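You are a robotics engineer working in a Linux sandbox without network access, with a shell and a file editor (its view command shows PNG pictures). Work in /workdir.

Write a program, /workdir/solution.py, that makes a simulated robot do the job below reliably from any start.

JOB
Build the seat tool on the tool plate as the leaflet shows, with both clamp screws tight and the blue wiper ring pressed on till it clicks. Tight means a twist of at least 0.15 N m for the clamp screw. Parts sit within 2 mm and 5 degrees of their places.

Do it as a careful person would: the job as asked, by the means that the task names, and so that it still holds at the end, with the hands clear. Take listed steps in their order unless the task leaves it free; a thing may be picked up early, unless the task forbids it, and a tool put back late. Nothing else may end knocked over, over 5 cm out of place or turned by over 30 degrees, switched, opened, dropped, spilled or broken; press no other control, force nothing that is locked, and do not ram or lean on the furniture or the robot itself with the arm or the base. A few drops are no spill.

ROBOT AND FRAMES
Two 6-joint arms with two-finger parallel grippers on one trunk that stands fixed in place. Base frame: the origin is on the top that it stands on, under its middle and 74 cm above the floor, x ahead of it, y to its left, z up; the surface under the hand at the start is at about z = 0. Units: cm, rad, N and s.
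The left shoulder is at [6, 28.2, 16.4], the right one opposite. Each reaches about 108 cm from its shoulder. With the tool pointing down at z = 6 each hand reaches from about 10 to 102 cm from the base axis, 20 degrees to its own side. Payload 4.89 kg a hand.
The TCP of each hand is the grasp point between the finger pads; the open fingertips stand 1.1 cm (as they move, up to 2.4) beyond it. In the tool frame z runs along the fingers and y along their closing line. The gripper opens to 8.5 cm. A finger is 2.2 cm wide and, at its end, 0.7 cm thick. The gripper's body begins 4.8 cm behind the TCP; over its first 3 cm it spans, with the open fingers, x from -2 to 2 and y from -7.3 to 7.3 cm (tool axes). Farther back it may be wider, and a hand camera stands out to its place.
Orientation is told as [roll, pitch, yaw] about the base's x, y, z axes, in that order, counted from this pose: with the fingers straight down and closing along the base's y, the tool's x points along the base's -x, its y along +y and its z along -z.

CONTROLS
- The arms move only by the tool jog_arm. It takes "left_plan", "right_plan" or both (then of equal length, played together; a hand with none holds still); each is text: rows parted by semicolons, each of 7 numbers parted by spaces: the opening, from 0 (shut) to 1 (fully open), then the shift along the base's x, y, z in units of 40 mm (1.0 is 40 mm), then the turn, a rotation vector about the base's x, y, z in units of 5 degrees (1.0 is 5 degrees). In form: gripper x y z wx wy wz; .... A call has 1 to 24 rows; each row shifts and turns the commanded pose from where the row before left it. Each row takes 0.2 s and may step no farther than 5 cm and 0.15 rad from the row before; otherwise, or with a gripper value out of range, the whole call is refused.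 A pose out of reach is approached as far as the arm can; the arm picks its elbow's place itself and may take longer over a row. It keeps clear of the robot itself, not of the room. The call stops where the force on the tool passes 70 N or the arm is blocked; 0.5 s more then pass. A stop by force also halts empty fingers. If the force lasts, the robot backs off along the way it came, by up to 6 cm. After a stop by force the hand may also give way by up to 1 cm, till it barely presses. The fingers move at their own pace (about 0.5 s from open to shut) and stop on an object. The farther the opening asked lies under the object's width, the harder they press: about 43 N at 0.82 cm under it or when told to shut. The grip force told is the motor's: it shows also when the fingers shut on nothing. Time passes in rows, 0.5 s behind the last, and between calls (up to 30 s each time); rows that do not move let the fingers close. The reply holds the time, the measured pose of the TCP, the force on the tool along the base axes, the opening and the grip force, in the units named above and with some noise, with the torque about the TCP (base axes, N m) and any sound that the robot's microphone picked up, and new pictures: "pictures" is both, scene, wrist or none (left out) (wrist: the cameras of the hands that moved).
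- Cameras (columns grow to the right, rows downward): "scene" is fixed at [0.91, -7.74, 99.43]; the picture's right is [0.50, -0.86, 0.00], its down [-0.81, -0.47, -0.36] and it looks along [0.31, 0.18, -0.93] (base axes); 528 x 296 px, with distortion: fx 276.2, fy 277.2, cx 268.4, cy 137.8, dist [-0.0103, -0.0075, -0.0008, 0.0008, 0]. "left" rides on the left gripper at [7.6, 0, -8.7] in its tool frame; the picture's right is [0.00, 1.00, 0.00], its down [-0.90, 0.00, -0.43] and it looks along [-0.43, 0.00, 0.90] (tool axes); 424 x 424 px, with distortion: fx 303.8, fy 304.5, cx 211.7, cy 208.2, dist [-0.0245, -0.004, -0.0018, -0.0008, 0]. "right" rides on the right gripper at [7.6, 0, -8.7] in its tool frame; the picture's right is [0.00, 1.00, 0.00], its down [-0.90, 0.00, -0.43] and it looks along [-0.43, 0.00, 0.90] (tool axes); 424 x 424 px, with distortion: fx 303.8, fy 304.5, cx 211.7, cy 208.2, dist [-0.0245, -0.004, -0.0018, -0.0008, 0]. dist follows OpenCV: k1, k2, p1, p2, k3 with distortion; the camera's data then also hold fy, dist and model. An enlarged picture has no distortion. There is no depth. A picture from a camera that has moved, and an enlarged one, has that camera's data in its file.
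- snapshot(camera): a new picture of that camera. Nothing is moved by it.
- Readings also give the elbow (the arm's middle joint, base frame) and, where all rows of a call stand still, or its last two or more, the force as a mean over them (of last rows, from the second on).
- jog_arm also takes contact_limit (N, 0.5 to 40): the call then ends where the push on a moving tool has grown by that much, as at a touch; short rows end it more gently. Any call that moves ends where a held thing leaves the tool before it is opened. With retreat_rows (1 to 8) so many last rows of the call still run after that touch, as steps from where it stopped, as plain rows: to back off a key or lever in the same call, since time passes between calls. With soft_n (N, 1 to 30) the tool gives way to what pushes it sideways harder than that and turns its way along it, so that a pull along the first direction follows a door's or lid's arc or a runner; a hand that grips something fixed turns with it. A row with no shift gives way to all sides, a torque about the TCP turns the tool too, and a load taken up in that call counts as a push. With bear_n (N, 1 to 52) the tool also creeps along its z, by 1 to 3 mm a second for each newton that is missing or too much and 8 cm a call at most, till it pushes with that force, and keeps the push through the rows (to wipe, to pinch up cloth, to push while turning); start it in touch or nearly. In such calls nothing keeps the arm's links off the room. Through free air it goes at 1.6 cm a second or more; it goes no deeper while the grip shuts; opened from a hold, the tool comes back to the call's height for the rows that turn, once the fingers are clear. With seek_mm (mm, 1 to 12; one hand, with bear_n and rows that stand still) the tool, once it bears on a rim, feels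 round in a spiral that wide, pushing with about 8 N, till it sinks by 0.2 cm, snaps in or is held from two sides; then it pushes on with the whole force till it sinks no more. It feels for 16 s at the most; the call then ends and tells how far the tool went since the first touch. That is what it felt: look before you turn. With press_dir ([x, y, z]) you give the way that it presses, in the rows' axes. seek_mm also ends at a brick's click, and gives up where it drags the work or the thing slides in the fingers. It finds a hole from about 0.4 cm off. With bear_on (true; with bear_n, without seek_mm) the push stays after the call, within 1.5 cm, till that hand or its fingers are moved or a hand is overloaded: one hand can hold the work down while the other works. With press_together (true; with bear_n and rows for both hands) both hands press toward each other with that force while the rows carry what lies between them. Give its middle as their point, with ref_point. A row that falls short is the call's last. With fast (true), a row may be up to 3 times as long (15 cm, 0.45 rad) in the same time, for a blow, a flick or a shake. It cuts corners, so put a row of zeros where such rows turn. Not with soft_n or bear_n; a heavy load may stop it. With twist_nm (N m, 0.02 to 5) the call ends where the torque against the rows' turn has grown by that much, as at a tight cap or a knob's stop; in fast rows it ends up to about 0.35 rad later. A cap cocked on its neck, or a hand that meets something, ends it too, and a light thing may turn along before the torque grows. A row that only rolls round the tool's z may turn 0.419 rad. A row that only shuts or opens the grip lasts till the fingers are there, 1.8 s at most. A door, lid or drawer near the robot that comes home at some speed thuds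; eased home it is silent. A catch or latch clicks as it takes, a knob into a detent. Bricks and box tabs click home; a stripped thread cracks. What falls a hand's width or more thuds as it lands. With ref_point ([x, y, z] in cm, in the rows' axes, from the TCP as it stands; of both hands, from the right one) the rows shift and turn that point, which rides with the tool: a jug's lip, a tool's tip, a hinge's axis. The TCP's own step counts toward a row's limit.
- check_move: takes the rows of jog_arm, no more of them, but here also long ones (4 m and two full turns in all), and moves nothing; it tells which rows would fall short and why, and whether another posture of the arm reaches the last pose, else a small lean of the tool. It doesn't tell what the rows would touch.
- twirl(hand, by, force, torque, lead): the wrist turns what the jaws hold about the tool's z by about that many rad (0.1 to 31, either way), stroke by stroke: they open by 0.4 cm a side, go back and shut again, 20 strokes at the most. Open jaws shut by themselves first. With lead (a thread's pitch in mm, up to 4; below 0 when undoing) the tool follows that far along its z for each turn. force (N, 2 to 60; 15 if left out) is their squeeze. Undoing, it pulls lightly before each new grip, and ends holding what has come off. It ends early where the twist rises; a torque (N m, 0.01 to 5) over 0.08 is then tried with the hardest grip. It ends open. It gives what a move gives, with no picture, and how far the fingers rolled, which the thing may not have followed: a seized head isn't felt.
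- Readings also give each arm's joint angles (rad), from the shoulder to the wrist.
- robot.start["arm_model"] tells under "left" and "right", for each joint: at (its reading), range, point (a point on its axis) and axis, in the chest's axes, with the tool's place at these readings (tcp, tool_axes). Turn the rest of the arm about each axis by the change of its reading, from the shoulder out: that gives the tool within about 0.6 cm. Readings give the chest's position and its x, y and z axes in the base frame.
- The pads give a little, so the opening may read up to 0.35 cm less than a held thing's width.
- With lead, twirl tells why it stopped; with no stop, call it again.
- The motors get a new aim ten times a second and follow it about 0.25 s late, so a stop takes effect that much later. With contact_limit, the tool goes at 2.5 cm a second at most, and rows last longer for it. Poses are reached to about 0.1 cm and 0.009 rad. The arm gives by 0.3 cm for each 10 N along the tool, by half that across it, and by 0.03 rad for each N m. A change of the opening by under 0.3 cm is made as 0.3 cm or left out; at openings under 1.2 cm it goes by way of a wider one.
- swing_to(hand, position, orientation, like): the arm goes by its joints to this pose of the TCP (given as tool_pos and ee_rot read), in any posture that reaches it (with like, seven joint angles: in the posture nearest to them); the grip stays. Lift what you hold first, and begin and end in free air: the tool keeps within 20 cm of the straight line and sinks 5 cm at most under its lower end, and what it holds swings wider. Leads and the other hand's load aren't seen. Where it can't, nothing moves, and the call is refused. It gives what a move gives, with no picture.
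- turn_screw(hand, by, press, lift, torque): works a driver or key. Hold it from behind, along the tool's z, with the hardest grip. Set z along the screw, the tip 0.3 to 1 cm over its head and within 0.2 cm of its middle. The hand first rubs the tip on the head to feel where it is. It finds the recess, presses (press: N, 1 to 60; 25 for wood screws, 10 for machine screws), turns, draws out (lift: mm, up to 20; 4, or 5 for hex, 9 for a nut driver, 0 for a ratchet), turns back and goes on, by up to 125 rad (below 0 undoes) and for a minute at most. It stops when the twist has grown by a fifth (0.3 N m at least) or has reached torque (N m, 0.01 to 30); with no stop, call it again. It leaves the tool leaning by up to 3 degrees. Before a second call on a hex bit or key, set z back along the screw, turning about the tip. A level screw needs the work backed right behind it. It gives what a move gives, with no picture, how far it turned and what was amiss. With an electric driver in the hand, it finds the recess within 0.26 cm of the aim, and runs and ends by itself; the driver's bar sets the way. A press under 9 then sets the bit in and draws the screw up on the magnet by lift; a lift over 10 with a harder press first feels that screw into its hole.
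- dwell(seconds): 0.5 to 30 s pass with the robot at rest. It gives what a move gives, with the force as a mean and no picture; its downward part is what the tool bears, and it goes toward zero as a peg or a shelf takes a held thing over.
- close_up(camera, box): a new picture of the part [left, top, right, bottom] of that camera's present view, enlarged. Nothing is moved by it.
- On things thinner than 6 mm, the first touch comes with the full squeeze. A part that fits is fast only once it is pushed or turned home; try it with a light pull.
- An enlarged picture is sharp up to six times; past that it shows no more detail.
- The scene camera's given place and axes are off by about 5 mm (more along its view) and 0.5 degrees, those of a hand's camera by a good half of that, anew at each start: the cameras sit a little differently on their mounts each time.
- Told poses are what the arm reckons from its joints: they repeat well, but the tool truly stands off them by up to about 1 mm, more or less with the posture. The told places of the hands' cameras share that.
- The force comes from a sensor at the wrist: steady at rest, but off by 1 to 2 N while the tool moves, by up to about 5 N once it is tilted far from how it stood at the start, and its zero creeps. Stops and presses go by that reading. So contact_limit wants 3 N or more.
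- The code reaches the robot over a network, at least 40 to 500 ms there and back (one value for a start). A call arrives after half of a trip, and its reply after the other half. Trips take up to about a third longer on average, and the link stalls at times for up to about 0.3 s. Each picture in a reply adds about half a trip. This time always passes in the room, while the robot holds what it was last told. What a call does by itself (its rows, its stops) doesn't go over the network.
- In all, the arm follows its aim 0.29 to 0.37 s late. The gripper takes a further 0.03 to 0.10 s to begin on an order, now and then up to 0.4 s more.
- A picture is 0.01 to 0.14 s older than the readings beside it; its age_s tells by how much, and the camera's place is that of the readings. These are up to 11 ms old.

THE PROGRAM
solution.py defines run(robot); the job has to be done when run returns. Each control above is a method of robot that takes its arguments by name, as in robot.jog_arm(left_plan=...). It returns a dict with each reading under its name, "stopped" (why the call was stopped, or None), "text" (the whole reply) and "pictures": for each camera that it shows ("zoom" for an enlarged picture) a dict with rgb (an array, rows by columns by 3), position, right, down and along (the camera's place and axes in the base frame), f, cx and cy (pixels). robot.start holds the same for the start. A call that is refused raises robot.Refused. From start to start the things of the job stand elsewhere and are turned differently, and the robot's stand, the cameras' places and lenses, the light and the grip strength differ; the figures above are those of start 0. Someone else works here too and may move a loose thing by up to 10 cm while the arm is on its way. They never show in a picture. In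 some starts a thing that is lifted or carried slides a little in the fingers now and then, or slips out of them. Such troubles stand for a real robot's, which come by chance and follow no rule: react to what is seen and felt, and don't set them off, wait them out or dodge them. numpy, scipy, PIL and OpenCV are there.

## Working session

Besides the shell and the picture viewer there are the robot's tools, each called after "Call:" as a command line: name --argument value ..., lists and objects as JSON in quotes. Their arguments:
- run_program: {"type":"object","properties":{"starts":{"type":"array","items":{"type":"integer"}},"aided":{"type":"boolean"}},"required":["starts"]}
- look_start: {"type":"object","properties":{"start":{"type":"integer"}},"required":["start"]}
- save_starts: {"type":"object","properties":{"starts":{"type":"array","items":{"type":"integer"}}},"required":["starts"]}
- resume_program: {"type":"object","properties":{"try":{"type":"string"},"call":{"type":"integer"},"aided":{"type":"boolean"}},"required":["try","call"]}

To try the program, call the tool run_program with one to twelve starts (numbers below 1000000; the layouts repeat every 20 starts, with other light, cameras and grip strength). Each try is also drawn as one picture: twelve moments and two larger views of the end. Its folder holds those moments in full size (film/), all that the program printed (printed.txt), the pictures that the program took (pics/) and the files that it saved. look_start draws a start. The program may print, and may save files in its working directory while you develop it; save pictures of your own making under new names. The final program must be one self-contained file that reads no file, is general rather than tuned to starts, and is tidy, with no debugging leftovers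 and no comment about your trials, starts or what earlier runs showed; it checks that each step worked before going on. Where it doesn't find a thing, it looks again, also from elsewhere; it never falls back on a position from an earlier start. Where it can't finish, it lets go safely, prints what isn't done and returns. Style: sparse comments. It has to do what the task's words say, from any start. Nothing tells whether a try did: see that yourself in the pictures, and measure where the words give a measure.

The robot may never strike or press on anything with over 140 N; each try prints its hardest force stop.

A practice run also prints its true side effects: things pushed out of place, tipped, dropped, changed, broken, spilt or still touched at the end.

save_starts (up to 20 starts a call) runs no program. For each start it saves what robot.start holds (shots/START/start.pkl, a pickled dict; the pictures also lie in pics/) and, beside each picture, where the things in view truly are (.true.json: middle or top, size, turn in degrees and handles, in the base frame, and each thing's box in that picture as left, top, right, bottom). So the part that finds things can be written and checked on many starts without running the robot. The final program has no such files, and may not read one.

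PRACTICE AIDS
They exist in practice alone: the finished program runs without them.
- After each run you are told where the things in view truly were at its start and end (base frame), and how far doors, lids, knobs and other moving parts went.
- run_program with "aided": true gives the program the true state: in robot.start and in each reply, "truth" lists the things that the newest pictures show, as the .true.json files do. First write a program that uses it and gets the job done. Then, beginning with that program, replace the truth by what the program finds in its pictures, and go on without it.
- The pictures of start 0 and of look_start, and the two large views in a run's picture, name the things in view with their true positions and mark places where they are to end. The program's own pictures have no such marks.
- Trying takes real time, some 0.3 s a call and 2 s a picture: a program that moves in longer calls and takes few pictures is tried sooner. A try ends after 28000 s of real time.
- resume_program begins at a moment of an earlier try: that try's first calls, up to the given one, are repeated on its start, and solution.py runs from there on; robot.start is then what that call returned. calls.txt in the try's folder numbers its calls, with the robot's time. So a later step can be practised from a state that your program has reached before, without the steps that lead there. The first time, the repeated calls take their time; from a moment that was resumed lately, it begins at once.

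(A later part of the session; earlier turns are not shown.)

```bash
cd /workdir; cat dev/job.py
```

```text
# ---------------------------------------------------------------- things

class Thing:
    """Something in the room; its place is told in the frame of what it stands on."""

    def __init__(self, name, shape, place, base=None):
        self.name, self.shape, self.place, self.base = name, shape, place, base
        self.known = base is not None

    @property
    def pose(self):
        return self.base.pose @ self.place if self.base else self.place

    @property
    def corners(self):
        return self.pose(self.shape.corners)

    def put(self, pose, base=None):
        self.place, self.base, self.known = base.pose.inverse() @ pose if base else pose, base, True

    def near(self, pose):
        return np.linalg.norm((self.pose.p - pose.p)[:2]) < 2.5


class Hold(NamedTuple):
    """A part's width between the fingers, and the fingertips' height over its foot when they point
    along it and across it. A hold by its wall lies aside of its middle."""
    width: float
    tips: float
    waist: float
    aside: float = 0.0


SPARE_HOLDS = {CLAMP: [Hold(1.16, 0.25, 0.25, 2.27)], SCREW: [Hold(1.25, 2.22, 1.5)],
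               MANDREL: [Hold(2.75, 5.9, 3.9)], PIN: [Hold(1.38, 2.0, 2.0)]}


class Part(Thing):
    """Its foot ends at seat on the plate, and may first meet something at mouth over that.
    A match over sure tells it from an empty place."""

    def __init__(self, name, shape, tray, home, hold, seat, mouth, push, sure=0.5):
        super().__init__(name, shape, Pose(home), tray)
        self.tray, self.home, self.seat = tray, self.place, Pose(seat)
        self.hold = Hold(*hold)
        self.holds = [self.hold] + SPARE_HOLDS.get(shape, [])
        self.mouth, self.push, self.sure = mouth, push, sure
        self.soft, self.flat = shape is WIPER, shape.height < shape.radius
        self.best_match, self.tried = 0.0, []

    @property
    def width(self):
        return self.hold.width

    def approach(self, hand):
        """The side from which the fingers slide over the part."""
        axis, across = self.pose.axis if self.pose.tilt < CROSSWISE else UP, hand.R[:, 1]
        return unit(axis - across * (axis @ across))

    def held_well(self, grip):
        """Whether the part can be brought to its seat as it is held."""
        return self.hold == self.holds[0] and grip.tilt < (ASKEW if self.flat else CROSSWISE)

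    def held_at(self, gap, force):
        return force > 0.5 if self.soft else force > 10 and gap > 0.4 * self.width

    def held_shape(self, gap):
        return Stretched(self.shape, [1, gap / (2 * self.shape.radius), 1]) if self.soft else self.shape


LEAD = 0.125 / (2 * math.pi)
SCREWED_DOWN = 2.14
SNUG, TIGHT = 0.22, 0.17
ROUND_HEAD = 1.65
SHORT_STROKE = 1.25
SQUASHED = 3.15
CROSSWISE = 1.0
ASKEW = 0.15
CROWDED = 6.0
LOOSE = [1, 1, 1, 0.3, 0.3, 0.3]


class Job:
    def __init__(self, robot):
        self.left, self.right = Arm(robot, "left"), Arm(robot, "right")
        self.arm, self.troubles = self.right, (Trouble, robot.Refused)
        self.plate = Thing("tool plate", PLATE, Pose([26, 0, 0]))
        dark, light = Thing("bush tray", TRAY, Pose([26, 21, 0])), Thing("mandrel tray", TRAY, Pose([26, -21, 0]))
        self.bush = Part("guide bush", BUSH, dark, (5.2, 3.6, 0.5), (4.0, 2.7, 3.7), (0, 0, 0.8), 2.0, 12)
        self.clamp = Part("oval clamp", CLAMP, dark, (-2.8, -3.4, 1.3), (5.7, 0.05, 0.9), (0, 0, 3.3), 2.5, 12)
        self.screws = [Part(f"{nth} clamp screw", SCREW, dark, (5.2, y, 0.5), (1.25, 2.22, 2.4),
                            (x, 0, 2.77), 1.55, 6, 0.56)
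                       for nth, x, y in (("first", SCREW_X, -1.2), ("second", -SCREW_X, -4.8))]
        self.wiper = Part("wiper ring", WIPER, light, (-4, -3.4, 0.5), (4.28, 0.1, 0.5), (0, 0, 5.18), 0.62, 4, 0.64)
        self.mandrel = Part("seat mandrel", MANDREL, light, (-4, 3.4, 0.5), (3.52, 5.9, 6.6), (0, 0, 0.6), 5.6, 12)
        self.pin = Part("pilot pin", PIN, light, (4, 3.4, 0.5), (0.7, 3.9, 4.75), (0, 0, 6.4), 2.0, 6)
        self.ring = Part("setting ring", RING, light, (4, -3.4, 1.2), (3.32, 0.15, 0.4), (0, 0, 7.58), 5.05, 8, 0.68)
        holders = [(dark, -4.4, 4.0, 0.45, 0.8, 4.2), (dark, 5.2, -1.2, 0.53, 0.8, 1.63),
                   (dark, 5.2, -4.8, 0.53, 0.8, 1.63), (dark, -2.8, -3.4, 0, 1.78, 1.5),
                   (light, -4, 3.4, 1.53, 1.8, 1.4), (light, 4, 3.4, 0.84, 1.1, 1.4),
                   (light, 4, -3.4, 0, 1.13, 1.1), (light, -4, -3.4, 0, 1.34, 1.0)]
        self.bases = [self.plate, dark, light]
        self.things = [*self.bases, self.bush, self.clamp, *self.screws, self.wiper, self.mandrel,
                       self.pin, self.ring, Thing("hex key", KEY, Pose([-4.4, 4.0, 0.5]), dark)]
        self.things += [Thing("holder", sleeve(*size), Pose([x, y, 0.5]), tray) for tray, x, y, *size in holders]
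        self.steps = [(self.take_over, self.right),
                      *[(self.install, part) for part in (self.bush, self.clamp, *self.screws)],
                      (self.tighten, None), (self.take_over, self.left),
                      *[(self.install, part) for part in (self.wiper, self.mandrel, self.pin, self.ring)]]

    def standing(self, but=None):
        return [thing for thing in self.things if thing.known and (thing.base or thing).known and thing is not but]

    def laden(self, base):
        """The shape of a tray or the plate with what stands on it."""
        on_it = [thing for thing in self.things if thing.base is base]
        return Group([(base.shape, Pose())] + [(thing.shape, thing.place) for thing in on_it],
                     period=math.pi if base is self.plate else 2 * math.pi)

    def among(self, part, pose):
        """The shape of a part at pose, as far as its neighbours leave it in sight."""
        near = [thing for thing in self.standing(part)
                if np.linalg.norm((thing.pose.p - pose.p)[:2]) < thing.shape.radius + part.shape.radius + 4]
        return Group([(part.shape, Pose())], [(thing.shape, pose.inverse() @ thing.pose) for thing in near],
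                     part.shape.period)

    def seat(self, part):
        return self.plate.pose @ part.seat

    def back(self):
        """Where the work ends; the leaflet stands somewhere behind that, leaning away."""
        return max(base.corners[:, 0].max() for base in self.bases if base.known)

    # ------------------------------------------------------------ getting about

    def travel(self, goal):
        """Goes to goal by way of a height at which nothing is in the way, and comes down with care."""
        arm = self.arm
        points = np.concatenate([thing.corners for thing in self.standing()] + [[np.zeros(3)]])
        boxes = hand_boxes(arm.gap if arm.load else max(arm.gap, arm.opening))
        if arm.load:
            corners = arm.grip(arm.load.shape.corners)
            boxes = np.concatenate([boxes, [[corners.min(0), corners.max(0)]]])
        height = min(arm.pose.p[2], goal.p[2]) if max(arm.pose.tilt, goal.tilt) < 0.45 else 20.0
        while height < 30:
            ends = [pose.shifted(UP * max(0.0, height - pose.p[2])) for pose in (arm.pose, goal)]
            if all(room(pose, boxes, points) > 1.2 for pose in arm.between(*ends, 1.5, 0.2)):
                break
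            height += 1.0
        top = min(14.0, max(height, arm.pose.p[2]))
        arm.move(goal.shifted(UP * max(0.0, top - goal.p[2])), max(height, top))
        if top > goal.p[2] and not arm.feel(goal, 10):
            raise Trouble(f"something is in the way of the {arm.side} hand")

    def first_in_reach(self, poses):
        for pose in poses:
            if self.arm.reaches(*self.arm.way(pose, 20)):
                return pose
        raise Trouble(f"the {self.arm.side} arm cannot reach the place")

    def yaws(self, first=None):
        first = -1.5 * self.arm.sign if first is None else first
        return first + self.arm.sign * 0.35 * np.array([0, -1, 1, -2, 2, 3, 4, -3, 5, -4, 6, 7])

    def hover(self, point, height, ahead, yaw=None):
        poses = (over(point, yaw, height, ahead) for yaw in self.yaws(yaw))
        try:
            self.travel(self.first_in_reach(poses))
        except Blocked:
            self.travel(self.first_in_reach(poses))

    def bother(self, hand, part, approach=UP):
        """How ill a pose suits the wrist, and how close the hand comes to other things on its way there."""
        if self.arm.leans_badly(hand):
            return math.inf
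        boxes = hand_boxes(part.width + 0.9)
        way = [hand.shifted(approach * min(back, 4) + UP * max(0, back - 4)) for back in (0, 2, 4, 7, 10)]
        frees = [min(room(pose, boxes, thing.corners) for pose in way) for thing in self.standing(part)
                 if np.linalg.norm((thing.pose.p - hand.p)[:2]) < thing.shape.radius + 12 + 15 * hand.tilt]
        x, _, z = hand(np.concatenate([box_corners(box) for box in boxes[6:]])).T
        frees.append(z.min() - 0.8)
        return (0.25 * abs(wrap(hand.yaw + 1.5 * self.arm.sign)) + 0.3 * max(0.0, (x - 0.5 * z).max() - self.back())
                + sum(1.8 - min(2 * free, 0.5 + free, 1.8) + CROWDED * (free < 0.03) for free in frees))

    def handiest(self, options):
        """Of pairs of a cost and a pose, the cheapest pose that is in reach."""
        ranked = sorted(options, key=lambda option: option[0])[:60]
        return self.first_in_reach(pose for cost, pose in ranked if cost < math.inf)

    # ------------------------------------------------------------ looking

    def search(self, base, near):
        """Finds a tray or the plate near where it is thought to be, or else farther off."""
        arm, shape = self.arm, self.laden(base)
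        for yaw, ahead, reach in ((1.5, -4, near), (0.6, -4, near), (2.4, -4, 1.5 * near), (1.0, 4, 1.5 * near)):
            self.hover(base.pose.p, 36, ahead, -yaw * arm.sign)
            view = arm.look(base.pose.p, 0.8 * reach + shape.radius)
            match, pose = locate(view, shape, base.pose, reach, math.pi, [0.5, 0.5, 0.2, 0, 0, 0.1], 3.5, 8)
            if match > 0.4:
                return base.put(Pose(pose.p * [1, 1, 0], pose.R))
        raise Trouble(f"the {base.name} is not to be seen")

    def take_over(self, arm):
        """Parks the other arm, and learns from the plate how this arm's camera sits."""
        self.arm, other = arm, self.left if arm is self.right else self.right
        for each in (arm, other):
            each.rise(40 if each.pose.p[0] > 45 else 22)
        other.stand_by()
        if arm.pose.p[2] < 50:
            arm.stand_by()
        other.park()
        arm.stand_by()
        self.search(self.plate, 15)
        self.learn_mount()

    def learn_mount(self):
        arm, middle, sightings = self.arm, self.plate.pose([0, 0, PLATE.height]), []
        shape = self.among(self.plate, self.plate.pose)
        for swing, pitch, offset in ((1.1, 0, (0, 0, 18)), (0, 0, (4, 4, 24)), (0, 0.4, (4, 0, 16)),
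                                     (-1.1, 0, (0, 0, 18))):
            yaws = self.yaws(arm.facing(middle) - swing * arm.sign)
            self.travel(self.first_in_reach(Pose(middle + aimed(yaw) @ offset, aimed(yaw, pitch)) for yaw in yaws))
            view = arm.look(middle, 9.5)
            match, pose = ranked(locate(view, shape, self.plate.pose.shifted(UP * z), 1.5, 0.06,
                                        [0.5, 0.5, 0.5, 0.01, 0.01, 0.05], keep=3) for z in (-0.7, 0, 0.7))[0]
            if match < 0.5:
                raise Trouble("the plate is no longer where it was")
            sightings.append((view, fit([view], shape, pose, [1, 1, 1, 0.05, 0.05, 0.05])))
        mount, pose, error = calibrate(sightings)
        if error > 0.12:
            raise Trouble("the views of the plate do not agree")
        arm.mount = mount
        self.plate.put(pose)

    def sight(self, part, near, reach, spread=None):
        """The match and pose of a part within reach of near, from where the hand is."""
        view = self.arm.look(near(part.shape.middle), part.shape.half + 0.7 * reach + 0.3)
        return locate(view, self.among(part, near), near, reach, 0.1 * reach, spread)

    def check_plate(self, point, height, ahead, yaw=None):
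        """Looks down on a point of the plate, and finds the plate anew if it has been moved."""
        for _ in range(3):
            self.hover(self.plate.pose(point), height, ahead, yaw)
            view = self.arm.look(self.plate.pose(point), 7)
            match, pose = locate(view, self.laden(self.plate), self.plate.pose, 0.8, 0.04, [0.3, 0.3, 0, 0, 0, 0.03])
            if match > 0.45:
                return self.plate.put(pose)
            self.search(self.plate, 13)
        raise Trouble("the plate is not to be seen")

    def check_grip(self):
        """Measures how the part sits in the fingers, where it may have slid."""
        arm, hand = self.arm, self.arm.pose
        shape, near = arm.load.held_shape(arm.gap), hand @ arm.grip
        view = arm.look(near(shape.middle), shape.half + 1.0, past_load=False)
        ahead, across, up = hand.R.T

        def attempt(poses, reach, axes, doubt):
            spread = [0.1 + doubt, 0.08, 0.03 + 4 * doubt, 0.012, 0.01 + doubt, 0.04 * bool(shape.period)]
            return fits([view], shape, scan(view, shape, poses, reach, axes), spread, 4.0, hand.R)[0]

        firm = attempt([near], 0.16, (ahead, across), 0)
        slid = attempt([near.shifted(across * y) for y in np.arange(-0.12, 0.13, 0.04)], 1.5, (ahead, up), 0.06)
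        match, pose = slid if slid[0] > firm[0] + 0.06 else firm
        if match < 0.45:
            pads = hand([0, 0, -1.5])
            swung = attempt([near.turned(turn(across * angle), pads) for angle in np.arange(-0.6, 0.61, 0.05)],
                            1.5, (ahead, up), 0.1)
            match, pose = swung if swung[0] > match + 0.1 else (match, pose)
        if match < 0.3:
            raise Trouble(f"the {arm.load.name} is not to be seen in the fingers")
        arm.grip = hand.inverse() @ pose

    def seated(self, part, slack=1):
        """Whether the camera sees the part at its seat."""
        arm = self.arm
        arm.opening = OPEN
        height = max(11, part.seat.p[2] + part.shape.height + 4)
        spread = slack * np.array([0.04, 0.04, 0.3, 0.02, 0.02, 0.05 * bool(part.shape.period)])
        for swing in (0, 1.0, -1.0):
            if swing:
                self.check_plate(part.seat.p, height, 1, swing - 1.5 * arm.sign)
            else:
                self.hover(self.seat(part).p, height, 1, arm.pose.yaw)
            match, pose = self.sight(part, self.seat(part), 0.3 * slack, list(spread))
            off = np.linalg.norm(pose.p - self.seat(part).p)
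            if match > part.sure - 0.1 and off < 0.18 * slack and pose.tilt < 0.06 * slack:
                part.put(self.seat(part), self.plate)
                return True
        part.place, part.base, part.known = part.pose, None, False
        return False

    # ------------------------------------------------------------ finding
< truncated lines 296-439 >
...part)
        goal = self.grasp_pose(part, part.pose, R)
        approach = part.approach(goal)
        proud = ((part.corners - goal([0, 0, -fingertip(part.width)])) @ approach).max()
        self.travel(goal.shifted(approach * (proud + 1.3)))
        match, pose = self.sight(part, part.pose, 0.5)
        if match < part.sure - 0.15 - 0.1 * (part.base is None):
            raise Trouble(f"the {part.name} is no longer where it was")
        part.put(pose, part.base)
        goal = self.grasp_pose(part, pose, R)
        if not arm.feel(goal, 8):
            if (arm.pose.p - goal.p) @ approach > 0.3:
                raise Trouble(f"something is in the way of the {part.name}")
            goal = arm.pose.shifted(approach * 0.15)
        arm.settle(goal)
        arm.fingers(SQUASHED if part.soft else 0)
        grip = arm.pose.inverse() @ pose
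        if part.held_well(grip) and not part.soft and abs(arm.gap - part.width) > 0.3:
            arm.fingers(part.width + 0.9)
            raise Trouble(f"the fingers have missed the {part.name}")
        axis = unit(grip.axis * [1, abs(grip.axis[1]) > ASKEW, 1])
        R = righting(grip.axis, axis) @ grip.R if part.shape.period else righting(UP, axis)
        arm.load, arm.grip = part, Pose([grip.p[0], -part.hold.aside, grip.p[2]], R)
        part.base, part.known = None, False
        arm.check_load()
        if part.soft:
            # The ring gives as it leaves its boss, and the fingers need time to follow.
            arm.move(goal.shifted(UP * 1.3), step=0.1)
        if not arm.feel(goal.shifted(UP * 2.5), 15):
            raise Trouble(f"the {part.name} does not come up")
        arm.check_load()

    def set_down(self):
        """Puts the part on a clear spot of the table; if it is held crosswise, so that it can be taken aslant."""
        arm, part, grip = self.arm, self.arm.load, self.arm.grip
        crosswise = grip.tilt > CROSSWISE and not part.flat
        level = righting(grip.axis, unit(grip.axis * [1, 1, 0])) if crosswise else grip.R.T
        points = np.concatenate([thing.corners for thing in self.standing()])
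        options = []
        for x, y, yaw in product(np.arange(10, self.back() + 4, 3), range(0, 43, 6), np.arange(0, 2 * math.pi, 0.5)):
            hand = Pose([x, -y * arm.sign, 0], aimed(yaw) @ level)
            hand = hand.shifted(-UP * (hand @ grip)(part.shape.corners)[:, 2].min())
            pose = hand @ grip
            clear = min(np.linalg.norm(points[:, :2] - point[:2], axis=1).min() for point in (pose.p, hand.p))
            if clear > part.shape.radius + 3 and math.hypot(x, y) > 18:
                heading = math.atan2(pose.axis[1], pose.axis[0])
                hands = [hand] + [self.grasp_pose(part, pose, aimed(heading, 0.52 * pose.tilt))] * crosswise
                cost = sum(min(self.bother(hand, part) + 0.2 * arm.stretch(hand), 5 * CROWDED) for hand in hands)
                options.append((cost - 0.1 * min(clear, 8), hands))
        options = [hands for _, hands in sorted(options, key=lambda option: option[0])[:150]]
        for hands in options + [hands[:1] for hands in options]:
            if all(arm.reaches(*arm.way(hand, 20)) for hand in hands[::-1]):
                self.travel(hands[0].shifted(UP * 2))
                arm.feel(hands[0].shifted(-UP * (0.1 if part.soft else 1.5)), 5, 0.2)
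                return self.let_go()
        raise Trouble(f"there is no room to put down the {part.name}")

    def let_go(self):
        """Opens the fingers a little and draws them off the part."""
        arm, part = self.arm, self.arm.load
        part.put(arm.pose @ arm.grip)
        arm.load = None
        arm.fingers(max(part.width, arm.gap) + 0.9)
        arm.feel(arm.pose.shifted(UP * (part.shape.height - part.hold.tips + 1.3)), 10)

    # ------------------------------------------------------------ fitting

    def hand_for(self, part, yaw, height):
        """The hand's pose that holds the part upright at a height over its seat, at a yaw from the plate's."""
        return self.seat(part) @ Pose(UP * height, yaw=yaw) @ self.arm.grip.inverse()

    def seat_yaw(self, part):
        step = part.shape.period or math.pi / 16
        hands = [self.hand_for(part, yaw, 0) for yaw in np.arange(0, 2 * math.pi, step)]
        hand = self.handiest((self.bother(hand, part), hand) for hand in hands)
        return step * hands.index(hand)

    def offer(self, part):
        """Carries the part to just over its seat, and tells its yaw there."""
        arm = self.arm
        above = self.hand_for(part, self.seat_yaw(part), part.mouth + 2.5)
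        self.check_plate(part.seat.p, above.p[2] + above.tilt, 6, above.yaw)
        self.check_grip()
        yaw = self.seat_yaw(part)
        self.travel(self.hand_for(part, yaw, part.mouth + 1.3))
        self.check_grip()
        arm.settle(self.hand_for(part, yaw, part.mouth + 0.3), arm.grip.p)
        return yaw

    def short_by(self, part):
        return (self.arm.pose @ self.arm.grip).p[2] - self.seat(part).p[2]

    def insert(self, part):
        arm = self.arm
        goal = self.hand_for(part, self.offer(part), -0.9)
        arm.feel(goal, part.push, 0.3)
        if self.short_by(part) > 0.4:
            arm.jog(STILL * 3, bear_n=part.push + 2, seek_mm=4, press_dir=[0, 0, -1])
            arm.feel(arm.pose.shifted(UP * (goal.p[2] - arm.pose.p[2])), part.push, 0.3)
        if self.short_by(part) > 0.4 or self.short_by(part) < -0.75:
            arm.feel(arm.pose.shifted(UP * (part.mouth + 1.3 - self.short_by(part))), 20)
            raise Trouble(f"the {part.name} does not go into its seat")
        self.let_go()

    def lay_wiper(self, part):
        """Lets the squashed ring spring back over the bush's neck, the fingers low beside it."""
        arm = self.arm
        hand = self.hand_for(part, self.offer(part), 0)
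        neck = self.bush.pose.p[2] + BUSH.height
        arm.feel(Pose([*hand.p[:2], neck + 0.12 + fingertip(SQUASHED)], hand.R), part.push, 0.1)
        arm.check_load()
        arm.load = None
        part.put(self.seat(part))
        for opening, tips in ((3.5, 0.1), (3.85, -0.05), (4.2, -0.2), (4.55, -0.3)):
            arm.fingers(opening)
            arm.feel(Pose([*hand.p[:2], neck + tips + fingertip(opening)], hand.R), part.push, 0.1)
        arm.fingers(5.4)
        arm.move(arm.pose.shifted(UP * 2.5), step=1.0)

    def press_wiper(self, part):
        """Presses the ring home with both fingertips, if need be at another place."""
        arm = self.arm
        for yaw in (1.5, 0.3, 2.4):
            arm.opening = 2.8
            point = self.seat(part)([0, 0, WIPER.height + fingertip(2.8)])
            goal = self.first_in_reach(Pose(point, yaw=yaw) for yaw in self.yaws(-yaw * arm.sign))
            self.travel(goal.shifted(UP * 2))
            arm.settle(goal.shifted(UP * 1.0))
            arm.feel(goal.shifted(-UP * 1.4), 38, 0.1)
            arm.move(goal.shifted(UP * 1.5))
            if any("snap" in sound or "click" in sound for sound in arm.sounds):
                return
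        raise Trouble("the wiper ring has not clicked")

    def install(self, part):
        """Takes a part from wherever it is and fits it, going on from where an earlier go ended."""
        arm, slack = self.arm, 4 if part.soft else 1
        if arm.load or not (part.near(self.seat(part)) and self.seated(part, slack)):
            if not arm.load:
                self.take(part)
            if not part.held_well(arm.grip):
                self.set_down()
                raise Trouble(f"the {part.name} cannot be fitted as it was picked up")
            arm.sounds = []
            (self.lay_wiper if part.soft else self.insert)(part)
            if not self.seated(part, slack):
                raise Trouble(f"the {part.name} is not at its seat")
        if part.soft:
            self.press_wiper(part)
            if not self.seated(part):
                raise Trouble(f"the {part.name} is not pressed home")

    # ------------------------------------------------------------ screws

    def measure_screws(self):
        """Looks at the screws from the side, and tells how high their feet stand."""
        arm, facing = self.arm, self.arm.facing(self.plate.pose.p)
        arm.opening = OPEN
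        self.check_plate([0, 0, 4], 11, 2, facing + wrap(self.plate.pose.yaw + math.pi / 2 - facing, math.pi))
        for screw in self.screws:
            near = self.plate.pose @ Pose(np.r_[screw.seat.p[:2], 2.45])
            guesses = [near.shifted(UP * z) for z in np.arange(-0.4, 0.41, 0.1)]
            view = arm.look(near([0, 0, 2.5]), 1.5)
            match, seen = fits([view], self.among(screw, near), guesses, [0.015, 0.015, 0.2, 0, 0, 0])[0]
            if match < 0.35:
                raise Trouble(f"the {screw.name} is not to be seen in its hole")
            screw.put(seen, self.plate)
        return np.array([screw.place.p[2] for screw in self.screws])

    def reach_screw(self, screw, span):
        """Sets the fingers round a screw's head, and tells how far they can turn it from there.

        They come down, and make their short strokes, side-on to the bush, which they would else graze."""
        arm = self.arm
        arm.opening = ROUND_HEAD
        point = screw.pose([0, 0, 2.45 + fingertip(screw.width)])
        facing = arm.facing(point)
        side_on = wrap(self.plate.pose.yaw - facing, math.pi)
        side_ons = [side_on, side_on - math.copysign(math.pi, side_on)]
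        spans = (span, 0.75 * span) if span > SHORT_STROKE else ()
        strokes = [(span, slide * (2.7 - span / 2)) for span, slide in product(spans, (0, 1, -1))]
        for span, middle in strokes + [(SHORT_STROKE, side_on) for side_on in side_ons]:
            side_on = min(side_ons, key=lambda side_on: abs(side_on - middle))
            goal, back = Pose(point, yaw=facing + side_on), middle + span / 2 - side_on
            if arm.can(arm.rows(arm.way(goal, 12), 15.0, 0.8) + rolling(back, 0.7) + rolling(-span, 0.7)):
                self.travel(goal.shifted(UP * 2))
                arm.settle(goal.shifted(UP * 1.0))
                if not arm.feel(goal, 6):
                    raise Trouble(f"the fingers do not go round the {screw.name}")
                arm.settle(goal)
                return point, back, span
        raise Trouble(f"the {screw.name} is out of reach")

    def turn_screw(self, screw, angle, span, step):
        """Turns a screw in by angle, or till its twist rises."""
        arm = self.arm
        point, back, span = self.reach_screw(screw, min(span, angle))
        lowest, strokes = point[2] + SCREWED_DOWN - screw.place.p[2], math.ceil(angle / span)
        for _ in range(strokes):
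            arm.jog(rolling(back) + [(point - arm.pose.p, np.zeros(3))] + STILL)
            back, arm.opening = angle / strokes, 0
            free = arm.jog(STILL + rolling(-back, step) + STILL, twist_nm=SNUG)
            self.leave_head(screw)
            if not free:
                break
            point[2] = max(lowest, point[2] - LEAD * back)
        arm.move(arm.pose.shifted(UP * 2), step=1.0)

    def leave_head(self, screw):
        gap = self.arm.gap
        self.arm.fingers(ROUND_HEAD)
        if abs(gap - screw.width) > 0.3:
            raise Trouble(f"the fingers have missed the {screw.name}")

    def wring(self, screw):
        """Turns a screw on till it bears a tight twist, and tells whether it did so without turning.

        The twist reads true only at rest. A screw that stays makes the fingers ride up from its flats."""
        arm, steps = self.arm, 20
        point, back, span = self.reach_screw(screw, SHORT_STROKE)
        for stroke in range(10):
            arm.jog(rolling(back) + [(point - arm.pose.p, np.zeros(3))] + STILL)
            slack = arm.reading("moment")[2]
            arm.fingers(0)
            gaps, twists, ridden = [arm.gap], [0.0], False
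            while len(gaps) <= steps and not ridden:
                arm.jog(rolling(-span / steps) + STILL)
                gaps.append(arm.gap)
                twists.append(arm.reading("moment")[2] - slack)
                ridden = gaps[-1] > min(gaps) + 0.1 and sorted(twists[np.argmin(gaps):] + [0.0])[-2] > TIGHT
            back = (len(gaps) - 1) * span / steps
            self.leave_head(screw)
            if ridden:
                arm.move(arm.pose.shifted(UP * 2), step=1.0)
                return stroke == 0 and sum(gap < min(gaps) + 0.06 for gap in gaps) * span / steps < 0.4
        raise Trouble(f"the {screw.name} does not come tight")

    def tighten(self, _):
        """Runs both screws down evenly, since one alone would cock the clamp, and then tightens them in turn."""
        heights = self.measure_screws()
        for _ in range(3):
            for screw, height in zip(self.screws, heights):
                if height > SCREWED_DOWN + 0.08:
                    self.turn_screw(screw, (height - SCREWED_DOWN - 0.03) / LEAD, 5.4, 0.41)
            heights = self.measure_screws()
            if heights.max() < SCREWED_DOWN + 0.12:
                break
        else:
            raise Trouble("the clamp screws do not run down")
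        order = [self.screws[i] for i in np.argsort(-heights)]
        for screw in order:
            self.turn_screw(screw, 8 * SHORT_STROKE, SHORT_STROKE, 0.1)
        for lap in range(6):
            stayed = [self.wring(screw) for screw in order]
            if lap and all(stayed):
                break
        else:
            raise Trouble("the clamp screws do not stay tight")
        if abs(self.measure_screws() - SCREWED_DOWN).max() > 0.15:
            raise Trouble("the clamp screws are not evenly down")

    # ------------------------------------------------------------ the whole

    def persist(self, step, subject):
        """Has several goes at a step; a part that will not go in is put down and taken afresh."""
        for go in range(1, 13):
            try:
                if go > 1:
                    self.arm.feel(self.arm.pose.shifted(UP * max(0.0, 15 - self.arm.pose.p[2])), 20)
                if self.arm.load and go % 3 == 1:
                    self.set_down()
                return step(subject)
            except self.troubles as trouble:
                last = trouble
        raise last

    def build(self):
        while self.steps:
            self.persist(*self.steps[0])
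            self.steps.pop(0)

    def finish(self):
        if self.arm.load:
            self.set_down()
        self.arm.rise(25)


def run(robot):
    job = Job(robot)
    for stage in (job.build, job.finish):
        try:
            stage()
        except job.troubles as trouble:
            print("Trouble:", trouble)
    left = [f"fitting the {subject.name}" if subject else "tightening the clamp screws"
            for step, subject in job.steps if step != job.take_over]
    print("Not done: " + ", ".join(left) if left else "The seat tool is built.")
```

```bash
cd /workdir; cat dev/f3.py dev/f4.py dev/f5.py dev/f6.py; cat dev/debug.py
```

```text
# aided: build, then load each screw in small steps and log twist / gap / true angle
_ms=Job.measure_screws
def _ms2(self):
    r=_ms(self)
    if _SPY[0].truth: self.arm.look(self.plate.pose([0,0,4]),7)
    return r
Job.measure_screws=_ms2
def torque_test(job,spy,undo=True):
    arm=job.arm; job.measure_screws()
    for sign in (-1,1)[:1+undo]:
      for screw in job.screws:
        point,back,span=job.reach_screw(screw,SHORT_STROKE)
        def yaw():
            return min((np.linalg.norm(np.array(t['centre'])[:2]-point[:2]),t['yaw']) for t in spy.truth if 'screw' in t['name'])[1]
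        arm.jog(rolling(back if sign<0 else back-span)+STILL)
        z=arm.reading('moment')[2]; y0=yaw(); arm.fingers(0); out=[]; gaps=[arm.gap]; f=arm.reading('grasp_force'); ms=[]
        for k in range(25):
            arm.jog(rolling(sign*.05)+STILL); m=-sign*(arm.reading('moment')[2]-z); gaps.append(arm.gap); ms.append((m,abs(yaw()-y0))); out.append('%.2f/%.2f/%g'%(m,arm.gap,yaw()-y0))
            if gaps[-1]>min(gaps)+.1 and max(ms)[0]>.15 or abs(yaw()-y0)>4: break
        arm.fingers(1.65)
        say('TEST',screw.name,sign,' '.join(out))
        print(screw.name[:6],'tighten' if sign<0 else 'undo','grip',f,'borne within 1 deg: %.2f'%max([m for m,a in ms if a<=1]+[0]),'turned',yaw()-y0)
        arm.rise(10)
      if sign<0 and not undo: break
def run(robot):
    spy=Spy(robot); job=Job(spy); job.build(); job.finish(); job.take_over(job.right); torque_test(job,spy)
def run(robot):
    job=resumed(robot,'038_start18',363); key_test(job)
def true(name,near=None):
    ts=[t for t in _SPY[0].truth if name in t['name']]
    return ts[0] if near is None else min(ts,key=lambda t:np.linalg.norm(np.array(t['centre'])[:2]-near[:2]))
def take_key(job):
    arm=job.arm; key=[t for t in job.things if t.name=='hex key'][0]
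    job.search(key.base,5); arm.opening=3.5
    job.hover(key.pose.p,22,3)
    v=arm.look(key.pose([0,0,8]),6); m,p=locate(v,KEY,key.pose,.6,.1,[.3,.3,.05,.02,.02,.1]); print('key',m,fmt(p),true('key'))
    f=arm.facing(p.p); g=Pose(p([0,0,11.4]),yaw=f+wrap(p.yaw-f,math.pi))
    job.travel(g.shifted(UP*3)); arm.settle(g.shifted(UP*2)); arm.feel(g,8); arm.settle(g); arm.fingers(0); print('gap',arm.gap)
    arm.feel(g.shifted(UP*7),15); arm.rise(21); return key
def into(job,screw):
    arm=job.arm; top=screw.pose([0,0,3])
    for k in range(4):
        g=Pose(top+UP*(11.4+.5),yaw=arm.facing(top)+.8*k)
        arm.move(g.shifted(UP*1),21*(k==0)); arm.settle(g)
        arm.reply=r=_SPY[0].turn_screw(hand='right',by=.2,press=10,lift=0,torque=.05); print('into',extra(r),true('screw',top)['yaw'],'clamp',true('oval')['yaw'])
        if 'no recess' not in r['text']: return
        arm.feel(arm.pose.shifted(UP*1),15)
def kprobe(job,screw,sign,most,limit,step=.02):
    arm=job.arm; z=arm.reading('moment')[2]; out=[]; h0=arm.pose.yaw; y0=true('screw',screw.pose.p)['yaw']
    for k in range(70):
        arm.jog(rolling(sign*step)+STILL); m=-sign*(arm.reading('moment')[2]); y=true('screw',screw.pose.p)['yaw']
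        abs(m)>.025 and out.append('%.0f:%.2f/%g'%(math.degrees(arm.pose.yaw-h0),m,y))
        if m>limit or abs(y-y0)>most: break
    print(screw.name[:6],'tighten' if sign<0 else 'undo','from %.2f'%z,' '.join(out))
def out_of(job):
    arm=job.arm
    for k in range(40):
        m=arm.reading('moment')[2]
        if abs(m)<.04: break
        arm.jog(rolling(math.copysign(.015,m))+STILL)
    arm.feel(arm.pose.shifted(UP*2),15)
def run(robot):
    job=resumed(robot,'038_start18',363); spy=_SPY[0]; a,b=job.screws; take_key(job); job.arm.look(job.plate.pose([0,0,4]),7); spy.snapshot(camera='right')
    job.arm.move(over(job.plate.pose.p,job.arm.facing(job.plate.pose.p),22,6),21); spy.snapshot(camera='right'); print([t['name'] for t in spy.truth])
    into(job,a); kprobe(job,a,-1,90,.6); kprobe(job,a,1,30,.8); kprobe(job,a,-1,90,.6); out_of(job)
    into(job,b); kprobe(job,b,-1,90,.6); kprobe(job,b,1,30,.8); kprobe(job,b,-1,90,.6); out_of(job)
def key_test(job,limit=.7):
    spy=_SPY[0]; job.arm.opening=OPEN; job.arm.rise(16); take_key(job); job.arm.move(over(job.plate.pose.p,job.arm.facing(job.plate.pose.p),22,6),21); spy.snapshot(camera='right')
    for s in job.screws: into(job,s); kprobe(job,s,-1,90,limit); out_of(job)
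    for s in job.screws: into(job,s); kprobe(job,s,1,8,limit); kprobe(job,s,-1,90,limit); out_of(job)
def probe(job,screw,sign,most,step=.04,strokes=3):
    spy=_SPY[0]; arm=job.arm
    point,back,span=job.reach_screw(screw,SHORT_STROKE)
    def yaw(): return true('screw',point)['yaw']
    back=back if sign<0 else back-span; y0=yaw()
    for stroke in range(strokes):
        arm.jog(rolling(back)+[(point - arm.pose.p, np.zeros(3))]+STILL)
        z=arm.reading('moment')[2]; arm.fingers(0); out=[]; gaps=[arm.gap]; ms=[]; done=False
        for k in range(int(1.25/step)):
            arm.jog(rolling(sign*step)+STILL); m=-sign*(arm.reading('moment')[2]-z); gaps.append(arm.gap); ms.append(m)
            if arm.gap<1.26: out.append('%.2f/%.2f/%g'%(m,arm.gap,yaw()))
            done=gaps[-1]>min(gaps)+.1 and max(ms)>.15 or abs(math.degrees(wrap(math.radians(yaw()-y0))))>most
            if done: break
        arm.fingers(1.65); back=-sign*step*(k+1); c=([t for t in spy.truth if 'oval' in t['name']] or [spy.truth[0]])[0]
        print(screw.name[:6],'tighten' if sign<0 else 'undo',' '.join(out),'| clamp',c['yaw'],c['tilt'],c['foot_top_z'])
        if done: break
    arm.rise(10)
def trace(job,screw,strokes=12,step=.1,sign=-1,most=1e9):
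    """fingers; prints flips of the true foot height and the twist against the summed true angle"""
    arm=job.arm; point,back,span=job.reach_screw(screw,SHORT_STROKE); t=true('screw',point); y,foot,total=t['yaw'],t['foot_top_z'][0],0; out=['start %g foot %g'%(y,foot)]
    back=back if sign<0 else back-span
    for stroke in range(strokes):
        arm.jog(rolling(back)+[(point - arm.pose.p, np.zeros(3))]+STILL); z=arm.reading('moment')[2]; arm.fingers(0); t0=total; ms=[]
        for k in range(int(1.25/step)):
            arm.jog(rolling(sign*step)+STILL); m=-sign*(arm.reading('moment')[2]-z); t=true('screw',point); d=math.degrees(wrap(math.radians(t['yaw']-y))); total+=d; y=t['yaw']
            if t['foot_top_z'][0]!=foot: foot=t['foot_top_z'][0]; out.append('<FOOT %g at %.0f>'%(foot,total))
            if abs(d)>.5 and m>.06: out.append('%.0f:%.2f'%(total,m))
            if abs(total)>most: break
        arm.fingers(1.65); back=-sign*step*(k+1); point[2]-=LEAD*math.radians(t0-total)
        if abs(total-t0)<3 or abs(total)>most: break
    c=[t for t in _SPY[0].truth if 'oval' in t['name']]
    print(screw.name[:6],' '.join(out),'END %.0f yaw %g'%(total,y),[(t['yaw'],t['tilt'],t['foot_top_z']) for t in c]); arm.rise(10)


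# ================= practice only
import sys, time, pickle, os, functools
_N=[0]; _VERB=[1]; _T={}; _SPY=[None]; _OV=[1]
def fmt(p): return '[%.2f %.2f %.2f y%.1f t%.1f]'%(*p.p,math.degrees(p.yaw),math.degrees(p.tilt))
def _f(x):
    if isinstance(x,Pose): return fmt(x)
    if isinstance(x,float): return '%.2f'%x
    if isinstance(x,np.ndarray): return str(np.round(x,2))
    if isinstance(x,Thing): return x.name
    if isinstance(x,Arm): return x.side
    if isinstance(x,(tuple,list)): return '('+' '.join(_f(y) for y in x)+')'
    return str(x)
_LOG=open('log.txt','w')
def say(*a):
    print(*[_f(x) for x in a],file=_LOG,flush=True)
    if str(a[0]).startswith(('  !!','END','>>')): print(*[_f(x) for x in a],flush=True)
_SEEN={}; _W=[]
def note_truth(n,truth):
    for t in truth:
        c=np.array(t['centre']); old=_SEEN.setdefault(t['name'],[])
        yw=t['yaw'] if any(k in t['name'] for k in('key','tray','plate','leaf')) else 0
        if not any(np.linalg.norm(c-o)<.35 and abs(t.get('tilt',0)-ot)<6 and abs(yw-oy)<1.5 for o,ot,oy in old[-2 if 'screw' in t['name'] else -1:]):
            say('        T#%d'%n,t['name'],c,'turn',t.get('yaw'),'tilt',t.get('tilt')); old.append((c,t.get('tilt',0),yw))
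def extra(r): return ' | '.join(l for l in r['text'].split('\n') if not l.startswith(('left_','right_','chest','time:','head pan')) and 'joints allow' not in l)
def show(view,shape,pose,tag):
    if not _OV[0]: return
    I=(255*(view.rgb/255.)**0.8).astype(np.uint8); I[view.free==0]=I[view.free==0]*.7
    if pose is not None:
        for u in view.outline(shape,pose)[1]:
            if abs(u).max()<2000: cv2.circle(I,tuple(int(v) for v in np.round(u*16)),10,(255,0,255),-1,cv2.LINE_AA,4)
    cv2.putText(I,'%d %s'%(_N[0],tag),(4,14),0,.45,(0,255,0))
    os.makedirs('ov',exist_ok=True); cv2.imwrite('ov/%03d.png'%_N[0],I[...,::-1]); _N[0]+=1
class Spy:
    def __init__(s,r): s._r=r; s.start=r.start; s.Refused=r.Refused; s.n=0; s.t=0; s.truth=[]; _SPY[0]=s
    def __getattr__(s,name):
        def f(**k):
            r=getattr(s._r,name)(**k); s.n+=1; s.t=r.get('time',s.t)
            if r.get('truth'): s.truth=r['truth']; note_truth(s.n,s.truth)
            if _CTX[-1]=='wring' and name=='jog_arm':
                _W.append('%.2f/%.2f'%(r['right_moment'][2],r['right_finger_gap'])+('/%g'%min((np.linalg.norm(np.array(t['centre'])[:2]-r['right_tool_pos'][:2]),t['yaw']) for t in s.truth if 'screw' in t['name'])[1] if s.truth else ''))
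                if r['right_finger_gap']>1.5 and len(_W)>2: say('      W',r['right_grasp_force'],' '.join(_W)); _W.clear()
            if name not in('close_up','snapshot','check_move'):
                h='left' if 'left_plan' in k or k.get('hand')=='left' else 'right'
                opt={a:b for a,b in k.items() if not a.endswith('_plan') and a!='hand'}
                e=extra(r)
                if _VERB[0] and (e or r['stopped'] or (opt and _VERB[0]>1)) or 'heard' in e:
                    print('      #%d t%.0f'%(s.n,r['time']),*['%s=%s'%o for o in opt.items()],r[h+'_tool_pos'],'F',r[h+'_wrist_force'],'Mz',r[h+'_moment'][2],'gap',r[h+'_finger_gap'],r[h+'_grasp_force'],(e or r['stopped'] or '').replace('the force on the tool changed by as much as was asked','touch').split('; the commanded')[0][:300],'THUD' if 'thud' in e else '',file=_LOG,flush=True)
            return r
        return f
def truth_near(shape,pose):
    c=pose([0,0,shape.height/2]); best=None
    for t in _SPY[0].truth:
        d=np.array(t['centre'])-c
        if abs(t['size'][2]-shape.height)<.25 and (best is None or np.linalg.norm(d)<np.linalg.norm(best[0])): best=d,t
    return '' if best is None else 'true-est %s tilt %s'%(np.round(best[0],2),best[1]['tilt'])
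_CTX=['']; _bf=fits
def fits(views,shape,guesses,spread,*more):
    r=_bf(views,shape,guesses,spread,*more); view=views[-1]
    if not r: return r
    m,p=r[0]
    if _CTX[-1]=='hunt' and m<.3 or _CTX[-1]=='confirm' and len(guesses)==1: return r
    say('    ov%d %s'%(_N[0],_CTX[-1]),'m',m,p,truth_near(shape,p)); show(view,shape,p,'%s %.2f'%(_CTX[-1],m)); return r
_cal=calibrate
def calibrate(s):
    r=_cal(s); say('    mount',r[0].p,rotvec(r[0].R)*1000,r[1],r[2]); return r
def _wrap(name,loud):
    g=getattr(Job,name)
    def f(self,*a,**k):
        _CTX.append(name)
        if loud: say('#%d t%.0f'%(_SPY[0].n,_SPY[0].t),name,*a); _keep(self)
        try: r=g(self,*a,**k)
        except Trouble as e:
            if not getattr(e,'told',0): e.told=1; say('  !! #%d'%_SPY[0].n,name,e)
            raise
        finally: _CTX.pop()
        if name=='check_grip': say('    grip',self.arm.grip,np.degrees(self.arm.grip.axis[:2]),self.arm.gap)
        if name in('measure_screws','wring','seated','confirm','seat_yaw'): say('   ',name,'->',r)
        if name=='confirm' and r: say('    found',a[0].pose,truth_near(a[0].shape,a[0].pose))
        if name=='choose_grasp': say('    grasp',Pose(R=r))
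        return r
    setattr(Job,name,f)
def _keep(job):
    os.makedirs('st',exist_ok=True)
    P=lambda p: None if p is None else (p.p,p.R); ix=lambda t: None if t is None else job.things.index(t)
    pickle.dump(dict(start=job.left.robot.start,things=[(P(t.place),ix(t.base),t.known) for t in job.things],steps=len(job.steps),arm=job.arm and job.arm.side,
        arms=[(P(a.mount),a.opening,ix(a.load),P(a.grip)) for a in(job.left,job.right)]),open('st/%d.pkl'%_SPY[0].n,'wb'))
def resumed(robot,run,call):
    import glob
    st=pickle.load(open(glob.glob(f'/workdir/runs/{run}*/st/{call}.pkl')[0],'rb')); s=Spy(robot); s.start=st['start']; job=Job(s)
    P=lambda p: None if p is None else Pose(*p); T=lambda i: None if i is None else job.things[i]
    for t,(p,b,k) in zip(job.things,st['things']): t.place,t.base,t.known=P(p),T(b),k
    s.n=call; r=s.dwell(seconds=.5); job.steps=job.steps[-st['steps']:]; job.arm=st['arm'] and getattr(job,st['arm'])
    for a,(m,o,l,g) in zip((job.left,job.right),st['arms']): a.mount,a.opening,a.load,a.grip,a.reply=P(m),o,T(l),P(g),r
    return job
for _n in dir(Job):
    if _n in 'take_over install tighten take insert lay_wiper press_wiper turn_screw wring set_down hunt'.split(): _wrap(_n,1)
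    elif _n in 'search learn_mount find check_plate check_grip seated measure_screws choose_grasp offer let_go reach_screw confirm seat_yaw'.split(): _wrap(_n,0)
_run=run
def run(robot):
    _run(Spy(robot)); say('END #%d t%.0f cpu %.0f'%(_SPY[0].n,_SPY[0].t,time.process_time()))
```

```bash
cd /workdir; sed -n 294,442p dev/job.py
```

```text
    # ------------------------------------------------------------ finding

    def find(self, part):
        """Measures where a part stands: on its holder, or else wherever it has got to."""
        if part.near(part.tray.pose @ part.home):
            for attempt, yaw in enumerate((1.5, 1.5, 0.6)):
                if attempt == 1 or not part.tray.known:
                    self.search(part.tray, 13)
                home = part.tray.pose @ part.home
                self.hover(home.p, 17, 3, -yaw * self.arm.sign)
                match, pose = self.sight(part, home, 1.2)
                if match > max(part.sure, 0.8 * part.best_match):
                    part.best_match = max(match, part.best_match)
                    return part.put(pose, part.tray)
        part.place, part.base, part.known = part.pose, None, False
        for *aside, yaw in ((0, 0, 1.5), (0, 0, 0.2), (-8, 8, 2.4), (-8, -8, 1.5), (8, -8, 1.5), (8, 8, 1.5)):
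            x, y = part.pose.p[:2] + aside
            if self.hunt(part, np.array([min(x, self.back()), y, 0]), -yaw * self.arm.sign):
                return
        raise Trouble(f"the {part.name} is not to be seen")

    def look_for_strays(self, point, half):
        view = self.arm.look(point, half)
        for base in self.bases:
            if base.known:
                view.ignore(self.laden(base), base.pose, 0.08)
                view.ignore(RIM if base.shape is TRAY else PLATE, base.pose, 0.25)
        return view

    def can_lie(self, part, pose):
        """Whether there is something to bear a part at pose, and no twin of it is known to stand there."""
        middle, others = pose(part.shape.middle), self.standing(part)
        points = np.concatenate([thing.corners for thing in others])
        under = points[np.linalg.norm((points - middle)[:, :2], axis=1) < part.shape.half + 1.5, 2]
        borne = -0.6 < pose(part.shape.corners)[:, 2].min() < under.max(initial=0) + 0.9
        twin = any(thing.shape is part.shape and np.linalg.norm((thing.pose.p - middle)[:2]) < 1 for thing in others)
        return borne and not twin and middle[0] < self.back() + 6

    def resting(self, part, pose):
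        """The pose of a lying part, raised out of the table, a tray's floor or the plate."""
        corners = pose(part.shape.corners)
        floor = np.zeros(len(corners))
        for base in self.bases:
            half, top = ((7.6, 4.8), PLATE.height) if base is self.plate else ((9.1, 7.1), 0.5)
            floor[base.known & (abs(base.pose.inverse()(corners)[:, :2]) < half).all(1)] = top
        return pose.shifted(UP * np.clip((floor - corners[:, 2]).max(), 0, 0.9 * (pose.tilt > CROSSWISE)))

    def guesses(self, part, view, ray):
        """The matches and poses of a part that lies, any way up, somewhere along a ray of the view."""
        shape, findings = part.shape, []
        miss = min(0.45, 0.2 * shape.half)
        turns = [(R, ((shape.middle - shape.corners) @ R[2]).max())
                 for R in shape.bearings(0.5 if part is self.clamp else 1.9, miss)]
        for floor in (0.4, 2.8, 6.5):
            poses = [Pose(view.at_height(ray, floor + raised) - R @ shape.middle, R) for R, raised in turns]
            if self.can_lie(part, poses[0]):
                grain = 0.4 * miss * view.scale(poses[0].p)
                poses = scan(view, shape, poses, 0.5 + shape.half, keep=16, grain=grain)
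                findings += fits([view], shape, poses, [1, 1, 0.5, 0.2, 0.2, 0.2], 1.5 * grain)
        return ranked(finding for finding in findings if finding[0] > 0.25)[:16]

    def hunt(self, part, centre, yaw):
        """Looks round centre for a part, and tells whether it was found."""
        self.hover(centre, 26, -3, yaw)
        half, leads = part.shape.half, []
        wide = self.look_for_strays(centre, 10 + half)
        for ray in wide.busy_spots(half * wide.scale(centre), 5):
            view = self.look_for_strays(wide.at_height(ray, 1.5), 1.6 * half + 1.5)
            findings = self.guesses(part, view, ray)
            if findings:
                leads.append((findings[0][0], view, findings))
        return any(self.confirm(part, view, findings) for _, view, findings in ranked(leads)[:3])

    def confirm(self, part, view, findings):
        """Checks what one view suggests by closer ones from two sides, which also tell its depth."""
        shape = part.shape
        for yaw in (2.8, 0.3):
            middle = findings[0][1](shape.middle)
            self.hover(middle, max(16, middle[2] + 10), 0, -yaw * self.arm.sign)
            views = [view, self.look_for_strays(middle, 0.7 * shape.half + 3.5)]
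            ray, view = unit(middle - view.camera.p), views[1]
            poses = [pose.shifted(ray * depth) for _, pose in findings for depth in np.arange(-2.4, 2.5, 0.6)]
            findings = fits(views, shape, scan(view, shape, poses, 0.6, keep=30, grain=5), LOOSE, 8.0)
            findings = ranked(fits(views, self.among(part, pose), [pose], LOOSE)[0]
                              for _, pose in findings[:10] if self.can_lie(part, pose))
            if not findings or findings[0][0] < 0.3:
                return False
        if findings[0][0] > 0.38:
            part.put(self.resting(part, findings[0][1]))
        return part.known

    # ------------------------------------------------------------ taking

    def grasp_pose(self, part, pose, R):
        """The hand, turned to R, round a part at pose; its fingertips stay above what a loose part lies on."""
        slant = np.linalg.norm(np.cross(R[:, 2], pose.axis))
        width, tips, waist, aside = part.hold
        across = R[:, 1] @ pose.R
        deeper = 0.8 * (slant > math.sin(CROSSWISE)) + 0.5 * width * abs(across[2])
        point = pose([*(aside * across[:2]), tips + slant * (waist - tips)])
        hand = Pose(point + R[:, 2] * (fingertip(width) - deeper), R)
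        if part.base is part.tray:
            return hand
        pads = hand(np.concatenate([box_corners(box) for box in finger_boxes(width)[::3]]))
        sunk = pose(part.shape.corners)[:, 2].min() + 0.1 - pads[:, 2].min()
        return hand.shifted(max(0.0, sunk) * (R[:, 0] / R[2, 0] if abs(R[2, 0]) > 0.5 else UP))

    def grasps(self, part):
        """Costs and poses of the hand round a part. One that lies is taken aslant, or else crosswise."""
        pose = part.pose
        if part is self.clamp:
            frame, rolls = pose.R, [-0.06, 0, 0.06] + [-pose.tilt, pose.tilt] * (ASKEW < pose.tilt < 0.5)
            turns = [(half + yaw, 0, roll) for half, yaw, roll in product((0, math.pi), (-0.2, 0, 0.2), rolls)]
        else:
            frame = righting(UP, pose.axis)
            turns = [(yaw, 0, 0) for yaw in np.arange(0, 2 * math.pi, 0.2) if pose.tilt < 0.6]
            if pose.tilt > (0.5 if part.flat else 0.2):
                heading = math.atan2(pose.axis[1], pose.axis[0])
                turns += [(heading + half, (share if half else -share) * pose.tilt, 0)
                          for half, share in product((0, math.pi), (0.48, 0.85, 1.0, 1.15))]
        for yaw, pitch, roll in turns:
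            hand = self.grasp_pose(part, pose, frame @ aimed(yaw, pitch, roll))
            tried = sum((old.R * hand.R).sum() > 2.9 and np.linalg.norm(old.p - hand.p) < 1 for old in part.tried)
            cost = (self.bother(hand, part, part.approach(hand)) + abs(pitch) + 3 * abs(hand.R[2, 1])
                    + 1.2 * tried + 2 * (abs(roll) > ASKEW))
            yield 3.5 + 0.2 * (cost + 2 * hand.tilt) if abs(pitch) > CROSSWISE else cost, hand

    def choose_grasp(self, part):
        """Settles the hand's turn and the part's hold; a spare hold serves only to get it out of a corner."""
        options = {}
        for hold in part.holds[:1] if part.base is part.tray else part.holds:
            part.hold = hold
            options[hold] = [(cost + 2.5 * part.holds.index(hold), hand) for cost, hand in self.grasps(part)]
        part.hold = min(options, key=lambda hold: min(cost for cost, _ in options[hold]))
        self.arm.opening = part.width + 0.9
        hand = self.handiest(options[part.hold])
        if part.base is None:
            part.tried.append(hand)
        return hand.R

    def take(self, part):
        arm = self.arm
        arm.fingers(OPEN)
        self.find(part)
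        R = self.choose_grasp(part)
        goal = self.grasp_pose(part, part.pose, R)
        approach = part.approach(goal)
        proud = ((part.corners - goal([0, 0, -fingertip(part.width)])) @ approach).max()
```

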